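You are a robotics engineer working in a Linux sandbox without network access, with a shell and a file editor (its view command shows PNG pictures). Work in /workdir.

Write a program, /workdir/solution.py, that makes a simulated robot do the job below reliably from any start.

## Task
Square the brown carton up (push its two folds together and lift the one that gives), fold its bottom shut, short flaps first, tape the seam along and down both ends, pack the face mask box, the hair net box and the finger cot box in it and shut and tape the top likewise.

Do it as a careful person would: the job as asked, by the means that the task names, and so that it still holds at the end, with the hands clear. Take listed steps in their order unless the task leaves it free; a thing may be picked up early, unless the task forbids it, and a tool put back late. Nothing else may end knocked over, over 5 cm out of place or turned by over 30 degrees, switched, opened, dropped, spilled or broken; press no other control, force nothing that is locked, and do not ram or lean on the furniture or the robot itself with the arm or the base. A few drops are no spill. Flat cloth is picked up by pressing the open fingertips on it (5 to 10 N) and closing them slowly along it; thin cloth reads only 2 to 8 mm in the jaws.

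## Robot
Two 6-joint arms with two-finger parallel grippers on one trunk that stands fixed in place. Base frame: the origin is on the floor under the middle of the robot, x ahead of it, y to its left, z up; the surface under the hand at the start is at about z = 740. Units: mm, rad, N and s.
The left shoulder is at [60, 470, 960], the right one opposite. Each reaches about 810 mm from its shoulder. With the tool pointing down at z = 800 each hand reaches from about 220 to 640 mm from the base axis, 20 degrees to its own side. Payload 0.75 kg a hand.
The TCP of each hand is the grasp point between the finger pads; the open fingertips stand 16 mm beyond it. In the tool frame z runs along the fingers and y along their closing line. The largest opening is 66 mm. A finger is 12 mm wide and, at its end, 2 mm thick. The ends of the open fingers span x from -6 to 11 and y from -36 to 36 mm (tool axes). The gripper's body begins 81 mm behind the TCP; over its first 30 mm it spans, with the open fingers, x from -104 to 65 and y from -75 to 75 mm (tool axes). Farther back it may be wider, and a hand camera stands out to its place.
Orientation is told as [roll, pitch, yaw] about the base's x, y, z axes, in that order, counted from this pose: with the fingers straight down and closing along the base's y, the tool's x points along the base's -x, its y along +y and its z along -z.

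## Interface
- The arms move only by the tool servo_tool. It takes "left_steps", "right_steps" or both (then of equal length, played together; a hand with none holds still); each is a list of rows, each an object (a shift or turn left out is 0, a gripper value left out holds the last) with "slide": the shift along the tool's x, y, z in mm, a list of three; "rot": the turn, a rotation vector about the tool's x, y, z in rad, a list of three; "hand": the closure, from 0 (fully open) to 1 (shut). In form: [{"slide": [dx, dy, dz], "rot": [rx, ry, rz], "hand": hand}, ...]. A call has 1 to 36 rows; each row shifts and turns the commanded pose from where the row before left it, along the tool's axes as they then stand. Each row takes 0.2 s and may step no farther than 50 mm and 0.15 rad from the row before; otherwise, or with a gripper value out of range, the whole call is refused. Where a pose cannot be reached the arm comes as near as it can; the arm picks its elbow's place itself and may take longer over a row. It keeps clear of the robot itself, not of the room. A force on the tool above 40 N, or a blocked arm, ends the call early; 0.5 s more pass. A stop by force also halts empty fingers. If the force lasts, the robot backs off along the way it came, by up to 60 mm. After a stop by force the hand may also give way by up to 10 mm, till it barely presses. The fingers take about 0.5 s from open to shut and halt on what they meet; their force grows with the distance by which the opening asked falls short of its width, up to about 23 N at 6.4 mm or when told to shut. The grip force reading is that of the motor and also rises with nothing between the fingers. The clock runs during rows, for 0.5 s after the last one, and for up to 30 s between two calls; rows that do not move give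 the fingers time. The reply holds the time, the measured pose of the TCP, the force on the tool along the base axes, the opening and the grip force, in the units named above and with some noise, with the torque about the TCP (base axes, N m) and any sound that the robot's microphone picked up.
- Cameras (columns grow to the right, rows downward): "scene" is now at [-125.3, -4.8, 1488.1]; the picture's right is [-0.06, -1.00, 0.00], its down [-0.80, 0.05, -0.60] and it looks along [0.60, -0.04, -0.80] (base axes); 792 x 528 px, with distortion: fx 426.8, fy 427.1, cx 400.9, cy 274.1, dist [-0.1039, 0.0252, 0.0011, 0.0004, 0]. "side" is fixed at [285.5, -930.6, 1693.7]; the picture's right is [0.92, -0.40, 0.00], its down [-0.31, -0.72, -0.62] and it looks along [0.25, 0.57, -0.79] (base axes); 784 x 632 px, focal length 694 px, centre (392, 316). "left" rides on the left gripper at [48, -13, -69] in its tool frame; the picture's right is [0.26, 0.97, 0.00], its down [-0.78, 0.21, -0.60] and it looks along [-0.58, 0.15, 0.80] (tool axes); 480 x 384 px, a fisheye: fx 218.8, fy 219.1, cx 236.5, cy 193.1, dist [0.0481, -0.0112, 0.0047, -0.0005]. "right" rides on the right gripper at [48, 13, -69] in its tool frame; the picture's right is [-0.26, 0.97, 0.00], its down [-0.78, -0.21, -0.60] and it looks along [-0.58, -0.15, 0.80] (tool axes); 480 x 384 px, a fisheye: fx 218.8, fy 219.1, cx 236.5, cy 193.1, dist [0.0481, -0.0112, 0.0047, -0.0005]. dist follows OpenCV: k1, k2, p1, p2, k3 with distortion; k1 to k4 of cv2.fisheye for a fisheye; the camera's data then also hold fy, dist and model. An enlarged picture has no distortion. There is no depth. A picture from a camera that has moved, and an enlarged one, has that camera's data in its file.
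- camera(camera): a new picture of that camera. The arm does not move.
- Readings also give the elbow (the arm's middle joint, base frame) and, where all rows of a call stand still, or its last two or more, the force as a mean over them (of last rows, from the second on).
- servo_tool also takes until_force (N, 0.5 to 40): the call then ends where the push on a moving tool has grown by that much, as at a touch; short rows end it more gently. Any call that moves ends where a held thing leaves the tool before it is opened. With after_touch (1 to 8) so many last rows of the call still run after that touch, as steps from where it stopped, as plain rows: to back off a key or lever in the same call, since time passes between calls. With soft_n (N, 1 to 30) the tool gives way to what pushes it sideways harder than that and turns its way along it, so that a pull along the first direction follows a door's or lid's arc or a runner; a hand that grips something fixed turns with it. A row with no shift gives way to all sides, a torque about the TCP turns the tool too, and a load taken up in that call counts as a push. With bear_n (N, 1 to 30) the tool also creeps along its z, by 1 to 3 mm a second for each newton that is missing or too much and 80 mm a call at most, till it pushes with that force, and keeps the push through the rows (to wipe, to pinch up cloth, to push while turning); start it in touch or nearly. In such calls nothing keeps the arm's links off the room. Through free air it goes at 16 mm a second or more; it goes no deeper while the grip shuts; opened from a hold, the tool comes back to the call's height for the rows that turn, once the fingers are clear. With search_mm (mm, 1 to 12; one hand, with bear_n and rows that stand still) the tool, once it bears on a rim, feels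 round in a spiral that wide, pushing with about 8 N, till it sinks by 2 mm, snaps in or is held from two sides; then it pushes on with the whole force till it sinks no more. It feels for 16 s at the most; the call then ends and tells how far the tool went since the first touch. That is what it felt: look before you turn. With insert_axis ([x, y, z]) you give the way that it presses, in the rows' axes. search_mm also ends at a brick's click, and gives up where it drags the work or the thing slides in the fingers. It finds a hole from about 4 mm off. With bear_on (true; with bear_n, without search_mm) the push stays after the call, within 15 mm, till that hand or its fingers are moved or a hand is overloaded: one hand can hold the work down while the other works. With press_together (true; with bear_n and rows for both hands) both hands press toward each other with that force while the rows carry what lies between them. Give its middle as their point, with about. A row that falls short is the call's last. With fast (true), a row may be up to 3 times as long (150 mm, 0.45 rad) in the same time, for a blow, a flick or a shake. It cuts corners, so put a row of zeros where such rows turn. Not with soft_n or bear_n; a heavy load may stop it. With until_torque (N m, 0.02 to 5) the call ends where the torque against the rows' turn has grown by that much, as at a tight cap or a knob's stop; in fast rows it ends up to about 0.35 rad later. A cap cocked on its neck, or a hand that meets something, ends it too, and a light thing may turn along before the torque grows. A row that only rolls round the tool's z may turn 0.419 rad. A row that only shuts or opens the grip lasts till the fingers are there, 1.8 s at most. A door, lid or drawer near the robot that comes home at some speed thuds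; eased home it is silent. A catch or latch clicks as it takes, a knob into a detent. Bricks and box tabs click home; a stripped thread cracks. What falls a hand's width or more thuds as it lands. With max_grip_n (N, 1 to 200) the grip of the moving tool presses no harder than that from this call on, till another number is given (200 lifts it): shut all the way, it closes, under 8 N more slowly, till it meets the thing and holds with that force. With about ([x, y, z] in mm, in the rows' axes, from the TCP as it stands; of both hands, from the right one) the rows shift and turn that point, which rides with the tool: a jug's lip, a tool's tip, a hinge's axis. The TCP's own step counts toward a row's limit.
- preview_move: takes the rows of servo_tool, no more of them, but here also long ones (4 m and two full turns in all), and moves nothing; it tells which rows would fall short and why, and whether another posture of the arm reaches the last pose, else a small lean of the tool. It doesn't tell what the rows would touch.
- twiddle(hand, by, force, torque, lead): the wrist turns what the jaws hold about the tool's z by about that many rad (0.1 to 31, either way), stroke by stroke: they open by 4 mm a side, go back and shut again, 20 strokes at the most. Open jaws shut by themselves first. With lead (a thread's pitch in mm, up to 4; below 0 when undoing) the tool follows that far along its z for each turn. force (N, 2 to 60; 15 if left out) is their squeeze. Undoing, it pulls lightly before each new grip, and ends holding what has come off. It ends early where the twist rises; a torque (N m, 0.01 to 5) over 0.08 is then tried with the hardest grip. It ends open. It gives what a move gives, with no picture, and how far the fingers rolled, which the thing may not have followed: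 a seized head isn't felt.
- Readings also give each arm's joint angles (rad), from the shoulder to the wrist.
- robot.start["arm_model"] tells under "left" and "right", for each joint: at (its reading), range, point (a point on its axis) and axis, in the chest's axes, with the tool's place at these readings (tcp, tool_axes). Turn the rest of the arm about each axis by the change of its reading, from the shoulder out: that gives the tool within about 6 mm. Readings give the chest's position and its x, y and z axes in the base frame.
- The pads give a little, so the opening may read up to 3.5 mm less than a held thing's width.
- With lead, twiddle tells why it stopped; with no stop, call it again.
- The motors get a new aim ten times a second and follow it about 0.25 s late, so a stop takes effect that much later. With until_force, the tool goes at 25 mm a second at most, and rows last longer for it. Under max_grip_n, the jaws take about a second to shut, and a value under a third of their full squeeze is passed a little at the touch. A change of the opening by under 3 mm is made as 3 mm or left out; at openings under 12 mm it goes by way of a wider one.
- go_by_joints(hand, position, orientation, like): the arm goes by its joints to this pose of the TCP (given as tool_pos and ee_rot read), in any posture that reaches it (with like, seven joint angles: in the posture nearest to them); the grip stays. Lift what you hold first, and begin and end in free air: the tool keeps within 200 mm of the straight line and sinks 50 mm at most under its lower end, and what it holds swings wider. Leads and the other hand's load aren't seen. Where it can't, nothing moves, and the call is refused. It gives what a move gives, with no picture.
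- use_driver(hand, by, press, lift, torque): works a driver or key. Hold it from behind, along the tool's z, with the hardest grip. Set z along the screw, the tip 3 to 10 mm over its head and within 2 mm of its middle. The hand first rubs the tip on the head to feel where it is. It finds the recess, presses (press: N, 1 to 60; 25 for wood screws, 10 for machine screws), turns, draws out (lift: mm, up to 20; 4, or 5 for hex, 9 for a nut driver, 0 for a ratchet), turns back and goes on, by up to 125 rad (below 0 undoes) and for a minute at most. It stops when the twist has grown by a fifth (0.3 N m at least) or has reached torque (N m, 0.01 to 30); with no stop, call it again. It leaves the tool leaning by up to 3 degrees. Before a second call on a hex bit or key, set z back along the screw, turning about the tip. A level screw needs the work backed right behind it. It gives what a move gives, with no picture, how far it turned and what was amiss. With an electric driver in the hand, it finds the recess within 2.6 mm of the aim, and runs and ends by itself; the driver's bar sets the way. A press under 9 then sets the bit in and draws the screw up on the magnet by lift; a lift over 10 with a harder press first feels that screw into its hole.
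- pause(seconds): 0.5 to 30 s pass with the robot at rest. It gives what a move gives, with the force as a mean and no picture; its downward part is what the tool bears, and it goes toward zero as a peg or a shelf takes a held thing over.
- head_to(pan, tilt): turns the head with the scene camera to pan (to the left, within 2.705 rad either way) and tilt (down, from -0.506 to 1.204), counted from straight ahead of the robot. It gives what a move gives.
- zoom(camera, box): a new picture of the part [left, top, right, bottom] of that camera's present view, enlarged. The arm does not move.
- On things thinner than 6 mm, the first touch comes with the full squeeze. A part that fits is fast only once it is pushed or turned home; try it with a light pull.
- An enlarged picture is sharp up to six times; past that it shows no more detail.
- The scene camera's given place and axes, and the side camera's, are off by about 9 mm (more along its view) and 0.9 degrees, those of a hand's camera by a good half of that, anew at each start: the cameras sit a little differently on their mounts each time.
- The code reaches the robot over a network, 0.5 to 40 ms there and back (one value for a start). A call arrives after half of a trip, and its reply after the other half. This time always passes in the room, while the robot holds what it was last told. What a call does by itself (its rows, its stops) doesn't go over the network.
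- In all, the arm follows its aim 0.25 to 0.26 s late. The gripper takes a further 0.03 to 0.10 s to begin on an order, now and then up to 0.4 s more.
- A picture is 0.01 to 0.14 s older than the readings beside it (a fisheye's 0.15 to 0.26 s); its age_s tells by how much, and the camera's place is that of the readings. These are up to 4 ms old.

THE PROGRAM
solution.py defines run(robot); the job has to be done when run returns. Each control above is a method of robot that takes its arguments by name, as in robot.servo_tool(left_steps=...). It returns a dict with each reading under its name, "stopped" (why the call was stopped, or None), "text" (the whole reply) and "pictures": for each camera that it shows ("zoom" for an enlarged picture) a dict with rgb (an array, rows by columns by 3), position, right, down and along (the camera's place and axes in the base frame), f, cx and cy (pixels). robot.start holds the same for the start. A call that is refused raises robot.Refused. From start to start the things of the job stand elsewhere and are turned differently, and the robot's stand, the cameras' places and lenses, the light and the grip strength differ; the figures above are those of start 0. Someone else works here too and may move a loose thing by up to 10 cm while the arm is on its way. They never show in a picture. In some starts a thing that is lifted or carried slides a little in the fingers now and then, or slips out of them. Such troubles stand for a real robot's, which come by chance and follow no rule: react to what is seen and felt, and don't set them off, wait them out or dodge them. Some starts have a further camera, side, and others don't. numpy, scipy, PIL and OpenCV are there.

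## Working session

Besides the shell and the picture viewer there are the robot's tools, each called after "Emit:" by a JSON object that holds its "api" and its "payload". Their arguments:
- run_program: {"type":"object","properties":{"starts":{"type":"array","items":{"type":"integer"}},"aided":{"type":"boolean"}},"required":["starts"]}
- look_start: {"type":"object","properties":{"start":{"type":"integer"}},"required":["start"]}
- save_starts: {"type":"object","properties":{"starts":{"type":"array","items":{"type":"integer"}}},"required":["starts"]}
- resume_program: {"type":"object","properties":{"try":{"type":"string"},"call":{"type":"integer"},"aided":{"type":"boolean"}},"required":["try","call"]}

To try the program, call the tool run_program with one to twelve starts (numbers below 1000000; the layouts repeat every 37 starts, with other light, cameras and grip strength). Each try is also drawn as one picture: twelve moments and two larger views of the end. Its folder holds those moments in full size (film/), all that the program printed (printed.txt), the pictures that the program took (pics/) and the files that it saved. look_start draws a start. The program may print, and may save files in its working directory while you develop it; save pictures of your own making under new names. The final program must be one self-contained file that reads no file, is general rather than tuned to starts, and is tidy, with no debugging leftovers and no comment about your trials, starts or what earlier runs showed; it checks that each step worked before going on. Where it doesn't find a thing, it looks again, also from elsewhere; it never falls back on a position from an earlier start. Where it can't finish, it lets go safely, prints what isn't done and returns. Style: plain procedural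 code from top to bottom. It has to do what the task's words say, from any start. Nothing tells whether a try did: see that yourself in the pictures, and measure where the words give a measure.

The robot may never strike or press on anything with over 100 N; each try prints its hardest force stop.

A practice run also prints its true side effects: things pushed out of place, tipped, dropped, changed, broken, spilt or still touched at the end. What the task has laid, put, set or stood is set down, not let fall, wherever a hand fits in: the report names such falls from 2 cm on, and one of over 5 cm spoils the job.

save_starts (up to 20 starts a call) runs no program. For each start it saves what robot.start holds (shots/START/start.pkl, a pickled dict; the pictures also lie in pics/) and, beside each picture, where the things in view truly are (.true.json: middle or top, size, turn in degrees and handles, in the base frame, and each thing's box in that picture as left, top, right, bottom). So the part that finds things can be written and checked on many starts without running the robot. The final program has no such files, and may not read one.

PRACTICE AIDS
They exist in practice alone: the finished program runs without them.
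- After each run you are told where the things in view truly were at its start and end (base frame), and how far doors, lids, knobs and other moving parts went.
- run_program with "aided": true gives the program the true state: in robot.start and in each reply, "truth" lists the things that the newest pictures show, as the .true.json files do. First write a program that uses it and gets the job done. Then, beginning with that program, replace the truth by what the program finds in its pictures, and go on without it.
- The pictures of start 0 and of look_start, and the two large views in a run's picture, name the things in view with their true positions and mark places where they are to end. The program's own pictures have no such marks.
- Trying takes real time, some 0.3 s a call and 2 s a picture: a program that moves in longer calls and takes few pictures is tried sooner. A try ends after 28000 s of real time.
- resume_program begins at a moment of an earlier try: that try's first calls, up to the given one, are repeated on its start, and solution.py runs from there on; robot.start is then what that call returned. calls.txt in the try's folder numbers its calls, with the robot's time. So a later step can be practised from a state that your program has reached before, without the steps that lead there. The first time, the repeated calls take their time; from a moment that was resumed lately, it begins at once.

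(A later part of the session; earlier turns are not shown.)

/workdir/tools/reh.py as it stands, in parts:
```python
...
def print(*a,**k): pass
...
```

```bash
cd /workdir; ./mk.sh dev/t1.py; SHOW=FAILED,AGAIN python3 tools/dry.py 27 | tail -3; python3 tools/final.py; diff /tmp/final_107.py solution.py; wc -l solution.py; python3 -c "import ast;ast.parse(open('solution.py').read())" && cp solution.py /tmp/final_112.py && cp -r dev /tmp/dev_112; rm -rf /tmp/held
```

```text
dry ok 491 calls 888 s
/workdir/solution.py 2185 lines, longest 140
undefined set() unused set()
hover unused {'e', 'c'}
1986c1986
<     """Measures where a box is that a hand holds; returns its middle and axes."""
---
>     """Measures where a box is that a hand holds; returns its middle and axes. It may have swung down between the fingers."""
1995c1995,1998
<     x, _, bad = fit(pic, box_in(pic, name, p[2] + 15), draw, np.zeros(6), (10, 3, 5, 2, 7, 2), (24, 24, 12, 6, 3))
---
>     seen, grip = box_in(pic, name, p[2] + 15), -S['box'][1].T @ S['box'][0]
>     guesses = [vec(*grip - turn(Y, swing) @ grip, 0, swing, 0) for swing in (0, -20, -40)]
>     fits = [fit(pic, seen, draw, guess, (10, 3, 5, 2, 7, 2), (24, 24, 12, 6, 3)) for guess in guesses]
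>     x, _, bad = min(fits, key=lambda f: f[2] + abs(f[0][4]) / 300)
2009c2012,2014
<     centre, axes = find_held_box(name, 'left', hand_look('right'))
---
>     length, (centre, axes) = axes[:, 0], find_held_box(name, 'left', hand_look('right'))
>     if axes[:, 0] @ length < np.cos(np.radians(16)):
>         raise Failed('the %s box has swung in the hand' % name)
2067c2072
<     """Takes a box from wherever it is, on the table or in a hand, and lays it in the carton."""
---
>     """Takes a box from wherever it is and lays it in the carton. One that the left hand could not hand over is picked up afresh."""
2069a2075,2076
>         if h == 'left' and holding(h):
>             set_down(h, name)
2074c2081
<     if not any(map(holding, HANDS)):
---
>     if not holding('right'):
2082c2089
<     """Lays the box in a hand on a free spot of the table."""
---
>     """Lays the box in a hand back where it lay, or else on a free spot of the table; one that has swung turns level again on it."""
2087,2094c2094,2105
<         yield 1 if on_table([vec(*place[:2], 0) - X * 70]) else -9
<         yield ease(hand, [at(place, 120), at(place, 15)], 66, ('table',))[0]
< 
<     places = [(x, y * SIDE[hand], yaw) for x in (350, 420, 490) for y in range(50, 700, 70) for yaw in range(0, 360, 45)]
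<     place = best_of(places, lambda _: 0, merit)
<     enter(hand, [at(place, 120), at(place, -3)])
<     go(hand, at(place, 20))
<     go(hand, at(place, -3), step=4, rest=1)
---
>         yield 1 if place in back or on_table([vec(*place[:2], 0) + side * 60 for side in (-X, -Y, Y)]) else -9
>         yield slack(hand, [at(place, 120), at(place, 0)])[0] / 0.02
>         ignore, keen = (('table', 'tray', *BOXES), 10) if place in back else (('table',), 1)
>         yield ease(hand, [at(place, 120), at(place, 30)], 66, ignore)[0] * keen
> 
>     back = [tuple(S['place'][name + ' box'] + Z * half_turn) for half_turn in (0, 180)]
>     places = [(x, y * SIDE[hand], yaw) for x in range(320, 561, 60) for y in range(50, 700, 50) for yaw in range(0, 360, 45)]
>     place = vec(*best_of(back + places, lambda place: 0.5 * (place not in back), merit))
>     enter(hand, [at(place, 120), at(place, 0)])
>     settle(hand)
>     go(hand, at(place, 70))
>     go(hand, at(place, 0), step=4, rest=1)
2096a2108,2109
>     S['place'][name + ' box'], S['things'][name] = place, box_block(name, *place)
>     go(hand, shifted(aim(hand), Z * 70), step=15)
2185 solution.py
```

Emit:
{"api": "run_program", "payload": {"starts": [185,186,187,188,189,190,191,192,193,194,195,196]}}

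```text
start 185: the program ran to its end; ended at 1169 s after 731 calls; force stops 0; side effects: none; picture: runs/112_start185/film.png
truly, at the start (base frame, mm): face mask box middle [514.0, 204.0, 765.0], turned -106.0 degrees; brown carton inside top [358.0, -85.0, 828.0], turned -90.0 degrees; hair net box middle [429.0, 228.0, 763.0], turned -106.0 degrees; finger cot box middle [346.0, 251.0, 761.0], turned -106.0 degrees; brown carton left bottom flap middle [313.0, -50.0, 749.0], turned to 0.0 degrees (shut 90.0, open 0.0); brown carton front bottom flap middle [309.0, -85.0, 742.0], turned to 0.0 degrees (shut 90.0, open 0.0); brown carton left wall middle [403.0, -50.0, 749.0], turned to 2.0 degrees (shut 90.0, open 0.0); brown carton back bottom flap middle [309.0, -255.0, 752.0], turned to 0.0 degrees (shut 90.0, open 0.0); brown carton left top flap middle [493.0, -50.0, 749.0], turned to 0.0 degrees (shut 90.0, open 0.0); brown carton back wall middle [403.0, -255.0, 752.0], turned to 178.0 degrees (shut 90.0, open 0.0); brown carton front top flap middle [497.0, -85.0, 742.0], turned to 0.0 degrees (shut 90.0, open 0.0); order tray middle [429.0, 228.0, 745.0], turned -106.0 degrees; brown carton right bottom flap middle [313.0, -290.0, 745.0], turned to -0.0 degrees (shut 90.0, open 0.0); brown carton right wall middle [403.0, -290.0, 745.0], turned to 2.0 degrees (shut 90.0, open 0.0); brown carton back top flap middle [497.0, -255.0, 752.0], turned to 0.0 degrees (shut 90.0, open 0.0); brown carton right top flap middle [493.0, -290.0, 745.0], turned to -0.0 degrees (shut 90.0, open 0.0)
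truly, at the end (base frame, mm): brown carton middle [450.0, -167.0, 792.0], turned -70.0 degrees; face mask box middle [355.0, -147.0, 768.0], turned -70.0 degrees; brown carton inside top [369.0, -196.0, 748.0], turned -70.0 degrees; hair net box middle [356.0, -148.0, 808.0], turned -70.0 degrees; finger cot box middle [393.0, -253.0, 764.0], turned 110.0 degrees; red tape gun middle [414.0, -510.0, 769.0], turned -1.0 degrees; brown carton right top flap middle [395.0, -274.0, 839.0], turned to 89.9 degrees (shut 90.0, open 0.0); brown carton right wall middle [411.0, -314.0, 792.0], turned to 87.7 degrees (shut 90.0, open 0.0); brown carton back top flap middle [330.0, -217.0, 843.0], turned to 90.2 degrees (shut 90.0, open 0.0); brown carton back wall middle [289.0, -232.0, 792.0], turned to 92.3 degrees (shut 90.0, open 0.0); brown carton right bottom flap middle [395.0, -274.0, 745.0], turned to 89.7 degrees (shut 90.0, open 0.0)
truly, parts that move: brown carton left bottom flap turns from 90 (shut) to 0 (open) degrees: 0 at the start, 0 to 105.7 on the way, 89.7 at the end; brown carton front bottom flap turns from 90 (shut) to 0 (open) degrees: 0 at the start, -1.5 to 90.3 on the way, 90 at the end; brown carton left wall turns from 90 (shut) to 0 (open) degrees: 2 at the start, 2 to 116.4 on the way, 87.7 at the end; brown carton back bottom flap turns from 90 (shut) to 0 (open) degrees: 0 at the start, -1.6 to 90.3 on the way, 90 at the end; brown carton left top flap turns from 90 (shut) to 0 (open) degrees: 0 at the start, 0 to 97 on the way, 89.9 at the end; brown carton back wall turns from 90 (shut) to 0 (open) degrees: 178 at the start, 63.6 to 178 on the way, 92.3 at the end; brown carton front top flap turns from 90 (shut) to 0 (open) degrees: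 0 at the start, -1.7 to 90.3 on the way, 90.2 at the end; brown carton right bottom flap turns from 90 (shut) to 0 (open) degrees: -0 at the start, -0 to 114.1 on the way, 89.7 at the end
The carton is packed and taped shut.

start 186: the program ran to its end; ended at 1222 s after 750 calls; force stops 0; side effects: none; picture: runs/112_start186/film.png
truly, at the start (base frame, mm): brown carton middle [382.0, -240.0, 742.0], turned -41.0 degrees; face mask box middle [482.0, 40.0, 765.0], turned -126.0 degrees; brown carton inside top [352.0, -273.0, 828.0], turned -41.0 degrees; hair net box middle [411.0, 92.0, 763.0], turned -126.0 degrees; finger cot box middle [342.0, 143.0, 761.0], turned -126.0 degrees; order tray middle [411.0, 92.0, 745.0], turned -126.0 degrees; brown carton front bottom flap middle [320.0, -310.0, 742.0], turned to 0.0 degrees (shut 90.0, open 0.0); brown carton left top flap middle [415.0, -149.0, 749.0], turned to 0.0 degrees (shut 90.0, open 0.0); brown carton left bottom flap middle [296.0, -284.0, 749.0], turned to 0.0 degrees (shut 90.0, open 0.0); brown carton back bottom flap middle [448.0, -422.0, 752.0], turned to 0.0 degrees (shut 90.0, open 0.0); brown carton left wall middle [355.0, -216.0, 749.0], turned to 2.0 degrees (shut 90.0, open 0.0); brown carton back wall middle [510.0, -352.0, 752.0], turned to 178.0 degrees (shut 90.0, open 0.0); brown carton front top flap middle [444.0, -169.0, 742.0], turned to 0.0 degrees (shut 90.0, open 0.0); red tape gun middle [376.0, -584.0, 769.0], turned -19.0 degrees; brown carton back top flap middle [571.0, -281.0, 752.0], turned to 0.0 degrees (shut 90.0, open 0.0)
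truly, at the end (base frame, mm): brown carton middle [463.0, -161.0, 792.0], turned -68.0 degrees; face mask box middle [367.0, -146.0, 768.0], turned -68.0 degrees; brown carton inside top [382.0, -193.0, 748.0], turned -68.0 degrees; hair net box middle [365.0, -143.0, 808.0], turned -68.0 degrees; finger cot box middle [407.0, -252.0, 764.0], turned 112.0 degrees; red tape gun middle [365.0, -580.0, 769.0], turned -19.0 degrees; brown carton right top flap middle [411.0, -270.0, 839.0], turned to 89.9 degrees (shut 90.0, open 0.0); brown carton right wall middle [428.0, -309.0, 792.0], turned to 87.7 degrees (shut 90.0, open 0.0); brown carton back top flap middle [344.0, -215.0, 843.0], turned to 90.2 degrees (shut 90.0, open 0.0); brown carton back wall middle [304.0, -231.0, 792.0], turned to 92.3 degrees (shut 90.0, open 0.0)
truly, parts that move: brown carton front bottom flap turns from 90 (shut) to 0 (open) degrees: 0 at the start, -1.5 to 90.3 on the way, 90 at the end; brown carton left top flap turns from 90 (shut) to 0 (open) degrees: 0 at the start, 0 to 96.5 on the way, 89.9 at the end; brown carton left bottom flap turns from 90 (shut) to 0 (open) degrees: 0 at the start, 0 to 99.3 on the way, 89.7 at the end; brown carton back bottom flap turns from 90 (shut) to 0 (open) degrees: 0 at the start, -1.6 to 90.3 on the way, 90 at the end; brown carton left wall turns from 90 (shut) to 0 (open) degrees: 2 at the start, 2 to 117 on the way, 87.7 at the end; brown carton back wall turns from 90 (shut) to 0 (open) degrees: 178 at the start, 63 to 178 on the way, 92.3 at the end; brown carton front top flap turns from 90 (shut) to 0 (open) degrees: 0 at the start, -1.6 to 90.3 on the way, 90.2 at the end; brown carton back top flap turns from 90 (shut) to 0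 (open) degrees: 0 at the start, -1.2 to 90.3 on the way, 90.2 at the end
The carton is packed and taped shut.

start 187: the program ran to its end; ended at 1213 s after 745 calls; force stops 0; side effects: none; picture: runs/112_start187/film.png
truly, at the start (base frame, mm): brown carton middle [442.0, -47.0, 742.0], turned -85.0 degrees; face mask box middle [611.0, 201.0, 765.0], turned -104.0 degrees; brown carton inside top [397.0, -50.0, 828.0], turned -85.0 degrees; hair net box middle [526.0, 223.0, 763.0], turned -104.0 degrees; finger cot box middle [443.0, 243.0, 761.0], turned -104.0 degrees; brown carton left bottom flap middle [349.0, -19.0, 749.0], turned to 0.0 degrees (shut 90.0, open 0.0); brown carton front bottom flap middle [348.0, -54.0, 742.0], turned to 0.0 degrees (shut 90.0, open 0.0); brown carton left wall middle [439.0, -12.0, 749.0], turned to 2.0 degrees (shut 90.0, open 0.0); order tray middle [526.0, 223.0, 745.0], turned -104.0 degrees; brown carton back bottom flap middle [362.0, -224.0, 752.0], turned to 0.0 degrees (shut 90.0, open 0.0); brown carton back wall middle [455.0, -216.0, 752.0], turned to 178.0 degrees (shut 90.0, open 0.0); brown carton left top flap middle [529.0, -5.0, 749.0], turned to 0.0 degrees (shut 90.0, open 0.0); brown carton front top flap middle [535.0, -39.0, 742.0], turned to 0.0 degrees (shut 90.0, open 0.0); brown carton back top flap middle [549.0, -209.0, 752.0], turned to 0.0 degrees (shut 90.0, open 0.0); red tape gun middle [437.0, -412.0, 769.0], turned -3.0 degrees
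truly, at the end (base frame, mm): brown carton middle [455.0, -154.0, 792.0], turned -68.0 degrees; face mask box middle [356.0, -140.0, 768.0], turned -65.0 degrees; brown carton inside top [375.0, -186.0, 748.0], turned -68.0 degrees; hair net box middle [358.0, -137.0, 808.0], turned -68.0 degrees; finger cot box middle [399.0, -242.0, 764.0], turned 112.0 degrees; red tape gun middle [422.0, -416.0, 769.0], turned -3.0 degrees; brown carton right top flap middle [404.0, -263.0, 839.0], turned to 89.9 degrees (shut 90.0, open 0.0); brown carton right wall middle [422.0, -302.0, 792.0], turned to 87.7 degrees (shut 90.0, open 0.0); brown carton back top flap middle [337.0, -209.0, 843.0], turned to 90.2 degrees (shut 90.0, open 0.0); stock card middle [140.0, -867.0, 851.0], turned -176.0 degrees; brown carton back wall middle [297.0, -225.0, 792.0], turned to 92.3 degrees (shut 90.0, open 0.0)
truly, parts that move: brown carton left bottom flap turns from 90 (shut) to 0 (open) degrees: 0 at the start, 0 to 99.8 on the way, 89.7 at the end; brown carton front bottom flap turns from 90 (shut) to 0 (open) degrees: 0 at the start, -1.4 to 90.3 on the way, 90 at the end; brown carton left wall turns from 90 (shut) to 0 (open) degrees: 2 at the start, 2 to 115.5 on the way, 87.7 at the end; brown carton back bottom flap turns from 90 (shut) to 0 (open) degrees: 0 at the start, -1.6 to 90.3 on the way, 90 at the end; brown carton back wall turns from 90 (shut) to 0 (open) degrees: 178 at the start, 64.5 to 178 on the way, 92.3 at the end; brown carton left top flap turns from 90 (shut) to 0 (open) degrees: 0 at the start, 0 to 94.8 on the way, 89.9 at the end; brown carton front top flap turns from 90 (shut) to 0 (open) degrees: 0 at the start, -1.7 to 90.3 on the way, 90.2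 at the end; brown carton back top flap turns from 90 (shut) to 0 (open) degrees: 0 at the start, -0.4 to 90.3 on the way, 90.2 at the end
The carton is packed and taped shut.

start 188: the program ran to its end; ended at 1222 s after 767 calls; force stops 0; side effects: none; picture: runs/112_start188/film.png
truly, at the start (base frame, mm): brown carton middle [261.0, -124.0, 742.0], turned -85.0 degrees; face mask box middle [300.0, 184.0, 765.0], turned 109.0 degrees; brown carton inside top [216.0, -128.0, 828.0], turned -85.0 degrees; hair net box middle [384.0, 213.0, 763.0], turned 109.0 degrees; finger cot box middle [465.0, 241.0, 761.0], turned 109.0 degrees; brown carton left top flap middle [347.0, -82.0, 749.0], turned to 0.0 degrees (shut 90.0, open 0.0); brown carton front top flap middle [354.0, -117.0, 742.0], turned to 0.0 degrees (shut 90.0, open 0.0); brown carton left wall middle [258.0, -89.0, 749.0], turned to 2.0 degrees (shut 90.0, open 0.0); order tray middle [384.0, 213.0, 745.0], turned 109.0 degrees; brown carton back top flap middle [368.0, -286.0, 752.0], turned to 0.0 degrees (shut 90.0, open 0.0); brown carton left bottom flap middle [168.0, -97.0, 749.0], turned to 0.0 degrees (shut 90.0, open 0.0); brown carton back wall middle [274.0, -294.0, 752.0], turned to 178.0 degrees (shut 90.0, open 0.0); brown carton front bottom flap middle [167.0, -132.0, 742.0], turned to 0.0 degrees (shut 90.0, open 0.0); brown carton back bottom flap middle [180.0, -301.0, 752.0], turned to 0.0 degrees (shut 90.0, open 0.0); red tape gun middle [320.0, -487.0, 769.0], turned 25.0 degrees
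truly, at the end (base frame, mm): brown carton middle [449.0, -159.0, 792.0], turned -68.0 degrees; face mask box middle [352.0, -148.0, 768.0], turned 112.0 degrees; brown carton inside top [368.0, -191.0, 748.0], turned -68.0 degrees; hair net box middle [351.0, -147.0, 808.0], turned 112.0 degrees; finger cot box middle [393.0, -252.0, 764.0], turned -68.0 degrees; red tape gun middle [310.0, -493.0, 769.0], turned 26.0 degrees; brown carton right top flap middle [397.0, -268.0, 839.0], turned to 89.9 degrees (shut 90.0, open 0.0); brown carton right wall middle [415.0, -307.0, 792.0], turned to 87.7 degrees (shut 90.0, open 0.0); brown carton back top flap middle [330.0, -214.0, 843.0], turned to 90.2 degrees (shut 90.0, open 0.0); brown carton back wall middle [290.0, -230.0, 792.0], turned to 92.3 degrees (shut 90.0, open 0.0); carton leaflet middle [723.0, -592.0, 873.0], turned -104.0 degrees
truly, parts that move: brown carton left top flap turns from 90 (shut) to 0 (open) degrees: 0 at the start, -0.1 to 91.8 on the way, 89.9 at the end; brown carton front top flap turns from 90 (shut) to 0 (open) degrees: 0 at the start, -0.9 to 90.3 on the way, 90.2 at the end; brown carton left wall turns from 90 (shut) to 0 (open) degrees: 2 at the start, 2 to 115.7 on the way, 87.7 at the end; brown carton back top flap turns from 90 (shut) to 0 (open) degrees: 0 at the start, -0.8 to 90.3 on the way, 90.2 at the end; brown carton left bottom flap turns from 90 (shut) to 0 (open) degrees: 0 at the start, 0 to 96.3 on the way, 89.7 at the end; brown carton back wall turns from 90 (shut) to 0 (open) degrees: 178 at the start, 64.3 to 178 on the way, 92.3 at the end; brown carton front bottom flap turns from 90 (shut) to 0 (open) degrees: 0 at the start, -1.5 to 90.3 on the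 way, 90 at the end; brown carton back bottom flap turns from 90 (shut) to 0 (open) degrees: 0 at the start, -1.8 to 90.3 on the way, 90 at the end
The carton is packed and taped shut.

start 189: the program ran to its end; ended at 1203 s after 751 calls; force stops 0; side effects: none; picture: runs/112_start189/film.png
truly, at the start (base frame, mm): brown carton middle [535.0, -202.0, 742.0], turned -88.0 degrees; face mask box middle [609.0, 122.0, 765.0], turned -93.0 degrees; brown carton inside top [490.0, -204.0, 828.0], turned -88.0 degrees; hair net box middle [521.0, 127.0, 763.0], turned -93.0 degrees; finger cot box middle [435.0, 132.0, 761.0], turned -93.0 degrees; brown carton front bottom flap middle [441.0, -205.0, 742.0], turned to 0.0 degrees (shut 90.0, open 0.0); brown carton left bottom flap middle [444.0, -170.0, 749.0], turned to 0.0 degrees (shut 90.0, open 0.0); brown carton back bottom flap middle [446.0, -375.0, 752.0], turned to 0.0 degrees (shut 90.0, open 0.0); order tray middle [521.0, 127.0, 745.0], turned -93.0 degrees; brown carton right bottom flap middle [451.0, -410.0, 745.0], turned to -0.0 degrees (shut 90.0, open 0.0); brown carton left wall middle [534.0, -167.0, 749.0], turned to 2.0 degrees (shut 90.0, open 0.0); brown carton back wall middle [540.0, -372.0, 752.0], turned to 178.0 degrees (shut 90.0, open 0.0); brown carton left top flap middle [624.0, -165.0, 749.0], turned to 0.0 degrees (shut 90.0, open 0.0); brown carton front top flap middle [629.0, -200.0, 742.0], turned to 0.0 degrees (shut 90.0, open 0.0); brown carton back top flap middle [633.0, -370.0, 752.0], turned to 0.0 degrees (shut 90.0, open 0.0)
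truly, at the end (base frame, mm): brown carton middle [463.0, -160.0, 792.0], turned -68.0 degrees; face mask box middle [368.0, -144.0, 768.0], turned -69.0 degrees; brown carton inside top [383.0, -193.0, 748.0], turned -68.0 degrees; hair net box middle [366.0, -141.0, 808.0], turned -68.0 degrees; finger cot box middle [409.0, -249.0, 764.0], turned 112.0 degrees; red tape gun middle [497.0, -629.0, 769.0], turned 25.0 degrees; brown carton right top flap middle [412.0, -269.0, 839.0], turned to 89.9 degrees (shut 90.0, open 0.0); brown carton right wall middle [430.0, -309.0, 792.0], turned to 87.7 degrees (shut 90.0, open 0.0); brown carton back top flap middle [345.0, -215.0, 843.0], turned to 90.1 degrees (shut 90.0, open 0.0); brown carton back wall middle [305.0, -231.0, 792.0], turned to 92.3 degrees (shut 90.0, open 0.0)
truly, parts that move: brown carton front bottom flap turns from 90 (shut) to 0 (open) degrees: 0 at the start, -1.6 to 90.3 on the way, 90 at the end; brown carton left bottom flap turns from 90 (shut) to 0 (open) degrees: 0 at the start, 0 to 101.9 on the way, 89.7 at the end; brown carton back bottom flap turns from 90 (shut) to 0 (open) degrees: 0 at the start, -1.7 to 90.3 on the way, 90 at the end; brown carton right bottom flap turns from 90 (shut) to 0 (open) degrees: -0 at the start, -0 to 114.8 on the way, 89.7 at the end; brown carton left wall turns from 90 (shut) to 0 (open) degrees: 2 at the start, 2 to 116.1 on the way, 87.7 at the end; brown carton back wall turns from 90 (shut) to 0 (open) degrees: 178 at the start, 63.9 to 178 on the way, 92.3 at the end; brown carton left top flap turns from 90 (shut) to 0 (open) degrees: 0 at the start, 0 to 95.7 on the way, 89.9 at the end; brown carton front top flap turns from 90 (shut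) to 0 (open) degrees: 0 at the start, -2.5 to 90.3 on the way, 90.2 at the end
The carton is packed and taped shut.

start 190: the program ran to its end; ended at 1262 s after 758 calls; force stops 0; side effects: none; picture: runs/112_start190/film.png
truly, at the start (base frame, mm): face mask box middle [392.0, 54.0, 765.0], turned 93.0 degrees; brown carton inside top [469.0, -238.0, 828.0], turned -108.0 degrees; hair net box middle [480.0, 58.0, 763.0], turned 93.0 degrees; finger cot box middle [566.0, 62.0, 761.0], turned 93.0 degrees; order tray middle [480.0, 58.0, 745.0], turned 93.0 degrees; brown carton front bottom flap middle [422.0, -223.0, 742.0], turned to 0.0 degrees (shut 90.0, open 0.0); brown carton left bottom flap middle [436.0, -191.0, 749.0], turned to 0.0 degrees (shut 90.0, open 0.0); brown carton back bottom flap middle [369.0, -384.0, 752.0], turned to 0.0 degrees (shut 90.0, open 0.0); brown carton left wall middle [522.0, -218.0, 749.0], turned to 2.0 degrees (shut 90.0, open 0.0); brown carton back wall middle [459.0, -413.0, 752.0], turned to 178.0 degrees (shut 90.0, open 0.0); brown carton right bottom flap middle [362.0, -419.0, 745.0], turned to -0.0 degrees (shut 90.0, open 0.0); brown carton left top flap middle [607.0, -246.0, 749.0], turned to 0.0 degrees (shut 90.0, open 0.0); brown carton front top flap middle [600.0, -281.0, 742.0], turned to 0.0 degrees (shut 90.0, open 0.0); brown carton back top flap middle [548.0, -442.0, 752.0], turned to 0.0 degrees (shut 90.0, open 0.0)
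truly, at the end (base frame, mm): brown carton middle [462.0, -172.0, 792.0], turned -69.0 degrees; face mask box middle [365.0, -152.0, 768.0], turned 111.0 degrees; brown carton inside top [381.0, -203.0, 748.0], turned -69.0 degrees; hair net box middle [367.0, -154.0, 808.0], turned 112.0 degrees; finger cot box middle [406.0, -262.0, 764.0], turned -68.0 degrees; red tape gun middle [437.0, -694.0, 769.0], turned -2.0 degrees; brown carton right top flap middle [409.0, -280.0, 839.0], turned to 89.9 degrees (shut 90.0, open 0.0); brown carton right wall middle [426.0, -320.0, 792.0], turned to 87.7 degrees (shut 90.0, open 0.0); brown carton back top flap middle [343.0, -225.0, 843.0], turned to 90.2 degrees (shut 90.0, open 0.0); brown carton back wall middle [302.0, -240.0, 792.0], turned to 92.3 degrees (shut 90.0, open 0.0); brown carton front top flap middle [422.0, -188.0, 843.0], turned to 90.2 degrees (shut 90.0, open 0.0)
truly, parts that move: brown carton front bottom flap turns from 90 (shut) to 0 (open) degrees: 0 at the start, -1.5 to 90.3 on the way, 90 at the end; brown carton left bottom flap turns from 90 (shut) to 0 (open) degrees: 0 at the start, 0 to 100.8 on the way, 89.7 at the end; brown carton back bottom flap turns from 90 (shut) to 0 (open) degrees: 0 at the start, -1.5 to 90.3 on the way, 90 at the end; brown carton left wall turns from 90 (shut) to 0 (open) degrees: 2 at the start, 2 to 114.9 on the way, 87.7 at the end; brown carton back wall turns from 90 (shut) to 0 (open) degrees: 178 at the start, 65.1 to 178 on the way, 92.3 at the end; brown carton right bottom flap turns from 90 (shut) to 0 (open) degrees: -0 at the start, -0 to 109.5 on the way, 89.7 at the end; brown carton left top flap turns from 90 (shut) to 0 (open) degrees: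 0 at the start, 0 to 93.2 on the way, 89.9 at the end; brown carton front top flap turns from 90 (shut) to 0 (open) degrees: 0 at the start, -1.8 to 90.3 on the way, 90.2 at the end
The carton is packed and taped shut.

start 191: the program ran to its end; ended at 1150 s after 720 calls; force stops 0; side effects: none; picture: runs/112_start191/film.png
truly, at the start (base frame, mm): brown carton middle [366.0, -172.0, 742.0], turned -79.0 degrees; face mask box middle [350.0, 175.0, 765.0], turned 66.0 degrees; brown carton inside top [322.0, -181.0, 828.0], turned -79.0 degrees; hair net box middle [431.0, 139.0, 763.0], turned 66.0 degrees; finger cot box middle [509.0, 104.0, 761.0], turned 66.0 degrees; brown carton back top flap middle [492.0, -320.0, 752.0], turned to 0.0 degrees (shut 90.0, open 0.0); brown carton back wall middle [400.0, -339.0, 752.0], turned to 178.0 degrees (shut 90.0, open 0.0); brown carton back bottom flap middle [308.0, -357.0, 752.0], turned to 0.0 degrees (shut 90.0, open 0.0); brown carton front top flap middle [458.0, -154.0, 742.0], turned to 0.0 degrees (shut 90.0, open 0.0); brown carton left top flap middle [447.0, -120.0, 749.0], turned to 0.0 degrees (shut 90.0, open 0.0); brown carton left wall middle [359.0, -138.0, 749.0], turned to 2.0 degrees (shut 90.0, open 0.0); brown carton front bottom flap middle [274.0, -191.0, 742.0], turned to 0.0 degrees (shut 90.0, open 0.0); brown carton left bottom flap middle [271.0, -156.0, 749.0], turned to 0.0 degrees (shut 90.0, open 0.0); red tape gun middle [423.0, -578.0, 769.0], turned -11.0 degrees; order tray middle [431.0, 139.0, 745.0], turned 66.0 degrees
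truly, at the end (base frame, mm): brown carton middle [454.0, -157.0, 792.0], turned -68.0 degrees; face mask box middle [357.0, -141.0, 768.0], turned 112.0 degrees; brown carton inside top [374.0, -189.0, 748.0], turned -68.0 degrees; hair net box middle [359.0, -141.0, 808.0], turned 112.0 degrees; finger cot box middle [398.0, -246.0, 764.0], turned -68.0 degrees; red tape gun middle [412.0, -573.0, 769.0], turned -10.0 degrees; brown carton right top flap middle [403.0, -265.0, 839.0], turned to 89.9 degrees (shut 90.0, open 0.0); brown carton right wall middle [420.0, -305.0, 792.0], turned to 87.7 degrees (shut 90.0, open 0.0); brown carton back top flap middle [336.0, -211.0, 843.0], turned to 90.2 degrees (shut 90.0, open 0.0); brown carton back wall middle [296.0, -227.0, 792.0], turned to 92.3 degrees (shut 90.0, open 0.0)
truly, parts that move: brown carton back top flap turns from 90 (shut) to 0 (open) degrees: 0 at the start, -1.1 to 90.3 on the way, 90.2 at the end; brown carton back wall turns from 90 (shut) to 0 (open) degrees: 178 at the start, 64.5 to 178 on the way, 92.3 at the end; brown carton back bottom flap turns from 90 (shut) to 0 (open) degrees: 0 at the start, -2 to 90.3 on the way, 90 at the end; brown carton front top flap turns from 90 (shut) to 0 (open) degrees: 0 at the start, -1.4 to 90.3 on the way, 90.2 at the end; brown carton left top flap turns from 90 (shut) to 0 (open) degrees: 0 at the start, 0 to 95.1 on the way, 89.9 at the end; brown carton left wall turns from 90 (shut) to 0 (open) degrees: 2 at the start, 2 to 115.5 on the way, 87.7 at the end; brown carton front bottom flap turns from 90 (shut) to 0 (open) degrees: 0 at the start, -1.5 to 90.3 on the way, 90 at the end; brown carton left bottom flap turns from 90 (shut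) to 0 (open) degrees: 0 at the start, 0 to 97.8 on the way, 89.7 at the end
The carton is packed and taped shut.

start 192: the program ran to its end; ended at 1196 s after 741 calls; force stops 0; side effects: none; picture: runs/112_start192/film.png
truly, at the start (base frame, mm): brown carton middle [353.0, -185.0, 742.0], turned -90.0 degrees; face mask box middle [533.0, 77.0, 765.0], turned -101.0 degrees; brown carton inside top [308.0, -185.0, 828.0], turned -90.0 degrees; hair net box middle [447.0, 94.0, 763.0], turned -101.0 degrees; finger cot box middle [363.0, 110.0, 761.0], turned -101.0 degrees; order tray middle [447.0, 94.0, 745.0], turned -101.0 degrees; brown carton back top flap middle [447.0, -355.0, 752.0], turned to 0.0 degrees (shut 90.0, open 0.0); brown carton back wall middle [353.0, -355.0, 752.0], turned to 178.0 degrees (shut 90.0, open 0.0); brown carton right top flap middle [443.0, -390.0, 745.0], turned to -0.0 degrees (shut 90.0, open 0.0); brown carton left wall middle [353.0, -150.0, 749.0], turned to 2.0 degrees (shut 90.0, open 0.0); brown carton right wall middle [353.0, -390.0, 745.0], turned to 2.0 degrees (shut 90.0, open 0.0); brown carton left bottom flap middle [263.0, -150.0, 749.0], turned to 0.0 degrees (shut 90.0, open 0.0); brown carton left top flap middle [443.0, -150.0, 749.0], turned to 0.0 degrees (shut 90.0, open 0.0); brown carton front top flap middle [447.0, -185.0, 742.0], turned to 0.0 degrees (shut 90.0, open 0.0); brown carton back bottom flap middle [259.0, -355.0, 752.0], turned to 0.0 degrees (shut 90.0, open 0.0); brown carton right bottom flap middle [263.0, -390.0, 745.0], turned to -0.0 degrees (shut 90.0, open 0.0)
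truly, at the end (base frame, mm): brown carton middle [454.0, -190.0, 792.0], turned -70.0 degrees; face mask box middle [354.0, -174.0, 768.0], turned -70.0 degrees; brown carton inside top [373.0, -220.0, 748.0], turned -70.0 degrees; hair net box middle [354.0, -175.0, 808.0], turned -70.0 degrees; finger cot box middle [394.0, -281.0, 764.0], turned 110.0 degrees; red tape gun middle [363.0, -602.0, 769.0], turned 0.0 degrees; brown carton right top flap middle [400.0, -298.0, 839.0], turned to 89.9 degrees (shut 90.0, open 0.0); brown carton right wall middle [416.0, -338.0, 792.0], turned to 87.7 degrees (shut 90.0, open 0.0); brown carton back top flap middle [334.0, -242.0, 843.0], turned to 90.2 degrees (shut 90.0, open 0.0); brown carton back wall middle [294.0, -257.0, 792.0], turned to 92.3 degrees (shut 90.0, open 0.0); brown carton right bottom flap middle [400.0, -298.0, 745.0], turned to 89.7 degrees (shut 90.0, open 0.0); brown carton front top flap middle [413.0, -205.0, 843.0], turned to 90.2 degrees (shut 90.0, open 0.0)
truly, parts that move: brown carton back top flap turns from 90 (shut) to 0 (open) degrees: 0 at the start, -0.7 to 90.3 on the way, 90.2 at the end; brown carton back wall turns from 90 (shut) to 0 (open) degrees: 178 at the start, 63.7 to 178 on the way, 92.3 at the end; brown carton right top flap turns from 90 (shut) to 0 (open) degrees: -0 at the start, -0 to 110 on the way, 89.9 at the end; brown carton left wall turns from 90 (shut) to 0 (open) degrees: 2 at the start, 2 to 116.3 on the way, 87.7 at the end; brown carton right wall turns from 90 (shut) to 0 (open) degrees: 2 at the start, 2 to 116.3 on the way, 87.7 at the end; brown carton left bottom flap turns from 90 (shut) to 0 (open) degrees: 0 at the start, 0 to 105.5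 on the way, 89.7 at the end; brown carton left top flap turns from 90 (shut) to 0 (open) degrees: 0 at the start, 0 to 95.3 on the way, 89.9 at the end; brown carton front top flap turns from 90 (shut) to 0 (open) degrees: 0 at the start, -1.4 to 90.3 on the way, 90.2 at the end
The carton is packed and taped shut.

start 193: the program ran to its end; ended at 1176 s after 719 calls; force stops 0; side effects: none; picture: runs/112_start193/film.png
truly, at the start (base frame, mm): face mask box middle [572.0, 128.0, 765.0], turned -93.0 degrees; brown carton inside top [373.0, -103.0, 828.0], turned -96.0 degrees; hair net box middle [484.0, 133.0, 763.0], turned -93.0 degrees; finger cot box middle [398.0, 138.0, 761.0], turned -93.0 degrees; brown carton left wall middle [421.0, -72.0, 749.0], turned to 2.0 degrees (shut 90.0, open 0.0); brown carton left bottom flap middle [331.0, -64.0, 749.0], turned to 0.0 degrees (shut 90.0, open 0.0); brown carton front bottom flap middle [324.0, -98.0, 742.0], turned to 0.0 degrees (shut 90.0, open 0.0); brown carton back wall middle [401.0, -276.0, 752.0], turned to 178.0 degrees (shut 90.0, open 0.0); brown carton left top flap middle [510.0, -81.0, 749.0], turned to 0.0 degrees (shut 90.0, open 0.0); brown carton front top flap middle [511.0, -116.0, 742.0], turned to 0.0 degrees (shut 90.0, open 0.0); brown carton back bottom flap middle [308.0, -267.0, 752.0], turned to 0.0 degrees (shut 90.0, open 0.0); brown carton back top flap middle [495.0, -285.0, 752.0], turned to 0.0 degrees (shut 90.0, open 0.0); brown carton right wall middle [398.0, -312.0, 745.0], turned to 2.0 degrees (shut 90.0, open 0.0); brown carton right bottom flap middle [308.0, -303.0, 745.0], turned to -0.0 degrees (shut 90.0, open 0.0);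 brown carton right top flap middle [487.0, -320.0, 745.0], turned to -0.0 degrees (shut 90.0, open 0.0); order tray middle [484.0, 133.0, 745.0], turned -93.0 degrees
truly, at the end (base frame, mm): brown carton middle [456.0, -161.0, 792.0], turned -69.0 degrees; face mask box middle [358.0, -141.0, 768.0], turned -72.0 degrees; brown carton inside top [375.0, -192.0, 748.0], turned -69.0 degrees; hair net box middle [359.0, -142.0, 808.0], turned -71.0 degrees; finger cot box middle [398.0, -252.0, 764.0], turned 110.0 degrees; red tape gun middle [428.0, -489.0, 769.0], turned -1.0 degrees; brown carton right top flap middle [402.0, -269.0, 839.0], turned to 89.9 degrees (shut 90.0, open 0.0); brown carton right wall middle [419.0, -309.0, 792.0], turned to 87.7 degrees (shut 90.0, open 0.0); brown carton back top flap middle [336.0, -213.0, 843.0], turned to 90.2 degrees (shut 90.0, open 0.0); brown carton back wall middle [296.0, -229.0, 792.0], turned to 92.3 degrees (shut 90.0, open 0.0); brown carton right bottom flap middle [402.0, -269.0, 745.0], turned to 89.7 degrees (shut 90.0, open 0.0)
truly, parts that move: brown carton left wall turns from 90 (shut) to 0 (open) degrees: 2 at the start, 2 to 116.1 on the way, 87.7 at the end; brown carton left bottom flap turns from 90 (shut) to 0 (open) degrees: 0 at the start, 0 to 101.1 on the way, 89.7 at the end; brown carton front bottom flap turns from 90 (shut) to 0 (open) degrees: 0 at the start, -1.5 to 90.3 on the way, 90 at the end; brown carton back wall turns from 90 (shut) to 0 (open) degrees: 178 at the start, 63.9 to 178 on the way, 92.3 at the end; brown carton left top flap turns from 90 (shut) to 0 (open) degrees: 0 at the start, 0 to 96.4 on the way, 89.9 at the end; brown carton front top flap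 turns from 90 (shut) to 0 (open) degrees: 0 at the start, -1.2 to 90.3 on the way, 90.2 at the end; brown carton back bottom flap turns from 90 (shut) to 0 (open) degrees: 0 at the start, -1.4 to 90.3 on the way, 90 at the end; brown carton back top flap turns from 90 (shut) to 0 (open) degrees: 0 at the start, -0.8 to 90.3 on the way, 90.2 at the end
The carton is packed and taped shut.

start 194: the program ran to its end; ended at 1176 s after 735 calls; force stops 0; side effects: none; picture: runs/112_start194/film.png
truly, at the start (base frame, mm): brown carton middle [353.0, -135.0, 742.0], turned -90.0 degrees; face mask box middle [252.0, 187.0, 765.0], turned 87.0 degrees; brown carton inside top [308.0, -135.0, 828.0], turned -90.0 degrees; hair net box middle [340.0, 183.0, 763.0], turned 87.0 degrees; finger cot box middle [426.0, 179.0, 761.0], turned 87.0 degrees; order tray middle [340.0, 183.0, 745.0], turned 87.0 degrees; brown carton left wall middle [353.0, -100.0, 749.0], turned to 2.0 degrees (shut 90.0, open 0.0); brown carton left bottom flap middle [263.0, -100.0, 749.0], turned to 0.0 degrees (shut 90.0, open 0.0); brown carton front bottom flap middle [259.0, -135.0, 742.0], turned to 0.0 degrees (shut 90.0, open 0.0); brown carton left top flap middle [443.0, -100.0, 749.0], turned to 0.0 degrees (shut 90.0, open 0.0); brown carton front top flap middle [447.0, -135.0, 742.0], turned to 0.0 degrees (shut 90.0, open 0.0); brown carton back wall middle [353.0, -305.0, 752.0], turned to 178.0 degrees (shut 90.0, open 0.0); brown carton back bottom flap middle [259.0, -305.0, 752.0], turned to 0.0 degrees (shut 90.0, open 0.0); brown carton back top flap middle [447.0, -305.0, 752.0], turned to 0.0 degrees (shut 90.0, open 0.0); brown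 carton right wall middle [353.0, -340.0, 745.0], turned to 2.0 degrees (shut 90.0, open 0.0); brown carton right bottom flap middle [263.0, -340.0, 745.0], turned to -0.0 degrees (shut 90.0, open 0.0)
truly, at the end (base frame, mm): brown carton middle [453.0, -165.0, 792.0], turned -69.0 degrees; face mask box middle [354.0, -148.0, 768.0], turned -69.0 degrees; brown carton inside top [372.0, -196.0, 748.0], turned -69.0 degrees; hair net box middle [353.0, -149.0, 808.0], turned 110.0 degrees; finger cot box middle [394.0, -257.0, 764.0], turned -69.0 degrees; red tape gun middle [360.0, -548.0, 769.0], turned 0.0 degrees; brown carton right top flap middle [400.0, -273.0, 839.0], turned to 89.9 degrees (shut 90.0, open 0.0); brown carton right wall middle [417.0, -313.0, 792.0], turned to 87.7 degrees (shut 90.0, open 0.0); brown carton back top flap middle [334.0, -218.0, 843.0], turned to 90.2 degrees (shut 90.0, open 0.0); brown carton back wall middle [293.0, -234.0, 792.0], turned to 92.3 degrees (shut 90.0, open 0.0); brown carton right bottom flap middle [400.0, -273.0, 745.0], turned to 89.7 degrees (shut 90.0, open 0.0)
truly, parts that move: brown carton left wall turns from 90 (shut) to 0 (open) degrees: 2 at the start, 2 to 116.4 on the way, 87.7 at the end; brown carton left bottom flap turns from 90 (shut) to 0 (open) degrees: 0 at the start, 0 to 100.5 on the way, 89.7 at the end; brown carton front bottom flap turns from 90 (shut) to 0 (open) degrees: 0 at the start, -1 to 90.3 on the way, 90 at the end; brown carton left top flap turns from 90 (shut) to 0 (open) degrees: 0 at the start, 0 to 96.1 on the way, 89.9 at the end; brown carton front top flap turns from 90 (shut) to 0 (open) degrees: 0 at the start, -1 to 90.3 on the way, 90.2 at the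 end; brown carton back wall turns from 90 (shut) to 0 (open) degrees: 178 at the start, 63.6 to 178 on the way, 92.3 at the end; brown carton back bottom flap turns from 90 (shut) to 0 (open) degrees: 0 at the start, -1 to 90.3 on the way, 90 at the end; brown carton back top flap turns from 90 (shut) to 0 (open) degrees: 0 at the start, -0.8 to 90.3 on the way, 90.2 at the end
Once more, because a move was stopped: stopped in row 9 (right hand): the held thing left the tool; the commanded pose is now the measured one
The carton is packed and taped shut.

start 195: the program ran to its end; ended at 1262 s after 754 calls; force stops 0; side effects: none; picture: runs/112_start195/film.png
truly, at the start (base frame, mm): brown carton middle [424.0, -278.0, 742.0], turned -39.0 degrees; face mask box middle [378.0, 15.0, 765.0], turned 95.0 degrees; brown carton inside top [396.0, -313.0, 828.0], turned -39.0 degrees; hair net box middle [465.0, 22.0, 763.0], turned 95.0 degrees; finger cot box middle [551.0, 29.0, 761.0], turned 95.0 degrees; brown carton back bottom flap middle [496.0, -459.0, 752.0], turned to 0.0 degrees (shut 90.0, open 0.0); brown carton front bottom flap middle [364.0, -351.0, 742.0], turned to 0.0 degrees (shut 90.0, open 0.0); brown carton left bottom flap middle [340.0, -326.0, 749.0], turned to 0.0 degrees (shut 90.0, open 0.0); red tape gun middle [448.0, -650.0, 769.0], turned 9.0 degrees; brown carton back wall middle [555.0, -386.0, 752.0], turned to 178.0 degrees (shut 90.0, open 0.0); brown carton left wall middle [397.0, -256.0, 749.0], turned to 2.0 degrees (shut 90.0, open 0.0); brown carton back top flap middle [615.0, -314.0, 752.0], turned to 0.0 degrees (shut 90.0, open 0.0); brown carton front top flap middle [483.0,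 -206.0, 742.0], turned to 0.0 degrees (shut 90.0, open 0.0); brown carton left top flap middle [454.0, -187.0, 749.0], turned to 0.0 degrees (shut 90.0, open 0.0)
truly, at the end (base frame, mm): brown carton middle [457.0, -212.0, 792.0], turned -70.0 degrees; face mask box middle [359.0, -195.0, 768.0], turned 110.0 degrees; brown carton inside top [375.0, -243.0, 748.0], turned -70.0 degrees; hair net box middle [358.0, -195.0, 808.0], turned 110.0 degrees; finger cot box middle [397.0, -303.0, 764.0], turned -69.0 degrees; red tape gun middle [438.0, -659.0, 769.0], turned 7.0 degrees; brown carton right top flap middle [403.0, -320.0, 839.0], turned to 90.0 degrees (shut 90.0, open 0.0); brown carton right wall middle [419.0, -360.0, 792.0], turned to 87.7 degrees (shut 90.0, open 0.0); brown carton back top flap middle [337.0, -264.0, 843.0], turned to 90.2 degrees (shut 90.0, open 0.0); brown carton back wall middle [296.0, -279.0, 792.0], turned to 92.3 degrees (shut 90.0, open 0.0); brown carton front top flap middle [416.0, -227.0, 843.0], turned to 90.2 degrees (shut 90.0, open 0.0); brown carton back bottom flap middle [337.0, -264.0, 742.0], turned to 90.0 degrees (shut 90.0, open 0.0)
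truly, parts that move: brown carton back bottom flap turns from 90 (shut) to 0 (open) degrees: 0 at the start, -0.8 to 90.3 on the way, 90 at the end; brown carton front bottom flap turns from 90 (shut) to 0 (open) degrees: 0 at the start, -1.4 to 90.3 on the way, 90 at the end; brown carton left bottom flap turns from 90 (shut) to 0 (open) degrees: 0 at the start, 0 to 104 on the way, 89.7 at the end; brown carton back wall turns from 90 (shut) to 0 (open) degrees: 178 at the start, 65 to 178 on the way, 92.3 at the end; brown carton left wall turns from 90 (shut) to 0 (open) degrees: 2 at the start, 2 to 115 on the way, 87.7 at the end; brown carton back top flap turns from 90 (shut) to 0 (open) degrees: 0 at the start, -0.6 to 90.3 on the way, 90.2 at the end; brown carton front top flap turns from 90 (shut) to 0 (open) degrees: 0 at the start, -1.3 to 90.3 on the way, 90.2 at the end; brown carton left top flap turns from 90 (shut) to 0 (open) degrees: 0 at the start, 0 to 97 on the way, 90 at the end
The carton is packed and taped shut.

start 196: the program ran to its end; ended at 1174 s after 739 calls; force stops 0; side effects: none; picture: runs/112_start196/film.png
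truly, at the start (base frame, mm): brown carton middle [353.0, -135.0, 742.0], turned -90.0 degrees; face mask box middle [528.0, 151.0, 765.0], turned -90.0 degrees; brown carton inside top [308.0, -135.0, 828.0], turned -90.0 degrees; hair net box middle [440.0, 151.0, 763.0], turned -90.0 degrees; finger cot box middle [354.0, 151.0, 761.0], turned -90.0 degrees; order tray middle [440.0, 151.0, 745.0], turned -90.0 degrees; brown carton back wall middle [353.0, -305.0, 752.0], turned to 178.0 degrees (shut 90.0, open 0.0); brown carton left wall middle [353.0, -100.0, 749.0], turned to 2.0 degrees (shut 90.0, open 0.0); brown carton back top flap middle [447.0, -305.0, 752.0], turned to 0.0 degrees (shut 90.0, open 0.0); brown carton back bottom flap middle [259.0, -305.0, 752.0], turned to 0.0 degrees (shut 90.0, open 0.0); brown carton front top flap middle [447.0, -135.0, 742.0], turned to 0.0 degrees (shut 90.0, open 0.0); brown carton front bottom flap middle [259.0, -135.0, 742.0], turned to 0.0 degrees (shut 90.0, open 0.0); brown carton left top flap middle [443.0, -100.0, 749.0], turned to 0.0 degrees (shut 90.0, open 0.0); brown carton left bottom flap middle [263.0, -100.0, 749.0], turned to 0.0 degrees (shut 90.0, open 0.0); red tape gun middle [373.0, -550.0, 769.0], turned 0.0 degrees
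truly, at the end (base frame, mm): brown carton middle [458.0, -161.0, 792.0], turned -69.0 degrees; face mask box middle [358.0, -141.0, 768.0], turned -70.0 degrees; brown carton inside top [377.0, -192.0, 748.0], turned -69.0 degrees; hair net box middle [360.0, -144.0, 808.0], turned -70.0 degrees; finger cot box middle [399.0, -252.0, 764.0], turned 110.0 degrees; red tape gun middle [361.0, -550.0, 769.0], turned 0.0 degrees; brown carton right top flap middle [404.0, -269.0, 839.0], turned to 89.9 degrees (shut 90.0, open 0.0); brown carton right wall middle [421.0, -309.0, 792.0], turned to 87.7 degrees (shut 90.0, open 0.0); brown carton back top flap middle [339.0, -213.0, 843.0], turned to 90.2 degrees (shut 90.0, open 0.0); brown carton back wall middle [298.0, -229.0, 792.0], turned to 92.3 degrees (shut 90.0, open 0.0)
truly, parts that move: brown carton back wall turns from 90 (shut) to 0 (open) degrees: 178 at the start, 65.3 to 178 on the way, 92.3 at the end; brown carton left wall turns from 90 (shut) to 0 (open) degrees: 2 at the start, 2 to 114.7 on the way, 87.7 at the end; brown carton back top flap turns from 90 (shut) to 0 (open) degrees: 0 at the start, -0.6 to 90.3 on the way, 90.2 at the end; brown carton back bottom flap turns from 90 (shut) to 0 (open) degrees: 0 at the start, -1.1 to 90.3 on the way, 90 at the end; brown carton front top flap turns from 90 (shut) to 0 (open) degrees: 0 at the start, -0.7 to 90.3 on the way, 90.2 at the end; brown carton front bottom flap turns from 90 (shut) to 0 (open) degrees: 0 at the start, -1.1 to 90.3 on the way, 90 at the end; brown carton left top flap turns from 90 (shut) to 0 (open) degrees: 0 at the start, 0 to 97 on the way, 89.9 at the end; brown carton left bottom flap turns from 90 (shut) to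 0 (open) degrees: 0 at the start, 0 to 100 on the way, 89.7 at the end
The carton is packed and taped shut.
```

```bash
cd /workdir; cmp solution.py /tmp/final_112.py && echo same; ls runs/112_start185/film | tr '\n' ' '; python3 -c "
import cv2,glob
for f in sorted(glob.glob('runs/112_start185/film/*'))[-3:]: print(f, cv2.imread(f).shape if f.endswith(('png','jpg')) else '')
"; ls runs/112_start185/pics/*.png | tail -12 | tr '\n' ' '; sed -n '/^def tape(/,/^def /p' dev/s3.py
```

```text
same
00_0s.png 01_35s.png 02_80s.png 03_137s.png 04_202s.png 05_282s.png 06_396s.png 07_554s.png 08_724s.png 09_894s.png 10_1044s.png 11_1169s.png runs/112_start185/film/09_894s.png (400, 640, 3)
runs/112_start185/film/10_1044s.png (400, 640, 3)
runs/112_start185/film/11_1169s.png (400, 640, 3)
runs/112_start185/pics/703_zoom.png runs/112_start185/pics/706_zoom.png runs/112_start185/pics/713_zoom.png runs/112_start185/pics/746_zoom.png runs/112_start185/pics/757_zoom.png runs/112_start185/pics/767_zoom.png runs/112_start185/pics/768_zoom.png runs/112_start185/pics/773_zoom.png runs/112_start185/pics/774_zoom.png runs/112_start185/pics/775_zoom.png runs/112_start185/pics/779_left.png runs/112_start185/pics/781_right.png def tape(z, rest, aside):
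    """Tapes the shut end, on which the left hand presses till it is tacked, and lays the gun down."""
    if not S['tacked']:
        go('left', aim('left'), rest=1, push=-Z * 16)
    check_hands()
    if holding('right'):
        go('right', shifted(aim('right'), Z * 70), step=12, push=NOTHING)
        put_gun(S[rest])
    withdraw('right')
    if 'tape gun' in S['fallen']:
        tip_gun()
    c, e, _, _ = find_standing(z, [90] * 4, free=['right'])
    S['things']['carton'], S['aside'] = upright(vec(*c[:2], TABLE), e, (126, 90, z + 55 - TABLE)), aside
    take_gun()
    if not S['tacked']:
        tack(c, e)
    lay_strip(c, e)
    put_gun(S[rest])
    if not is_taped(z):
        raise Failed('the tape does not lie along the seam and down both ends')
```

```bash
cd /workdir; python3 - <<'E'
import cv2,glob,numpy as np
rows=[]
for n in range(185,197):
    d='runs/112_start%d/'%n
    P=sorted(glob.glob(d+'pics/*.png'),key=lambda f:int(f.split('/')[-1].split('_')[0]))
    z=[f for f in P if 'zoom' in f][-1]; l=[f for f in P if 'left' in f][-1]; r=[f for f in P if 'right' in f][-1]
    ims=[cv2.resize(cv2.imread(f),(256,205),interpolation=cv2.INTER_AREA) for f in (z,l,r)]
    im=np.hstack(ims); cv2.putText(im,str(n),(4,16),0,0.55,(0,255,255),2); rows.append(im)
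cv2.imwrite('view/m.png',np.vstack([np.hstack(rows[i:i+2]) for i in range(0,12,2)]))
E
```

```text
(no output)
```

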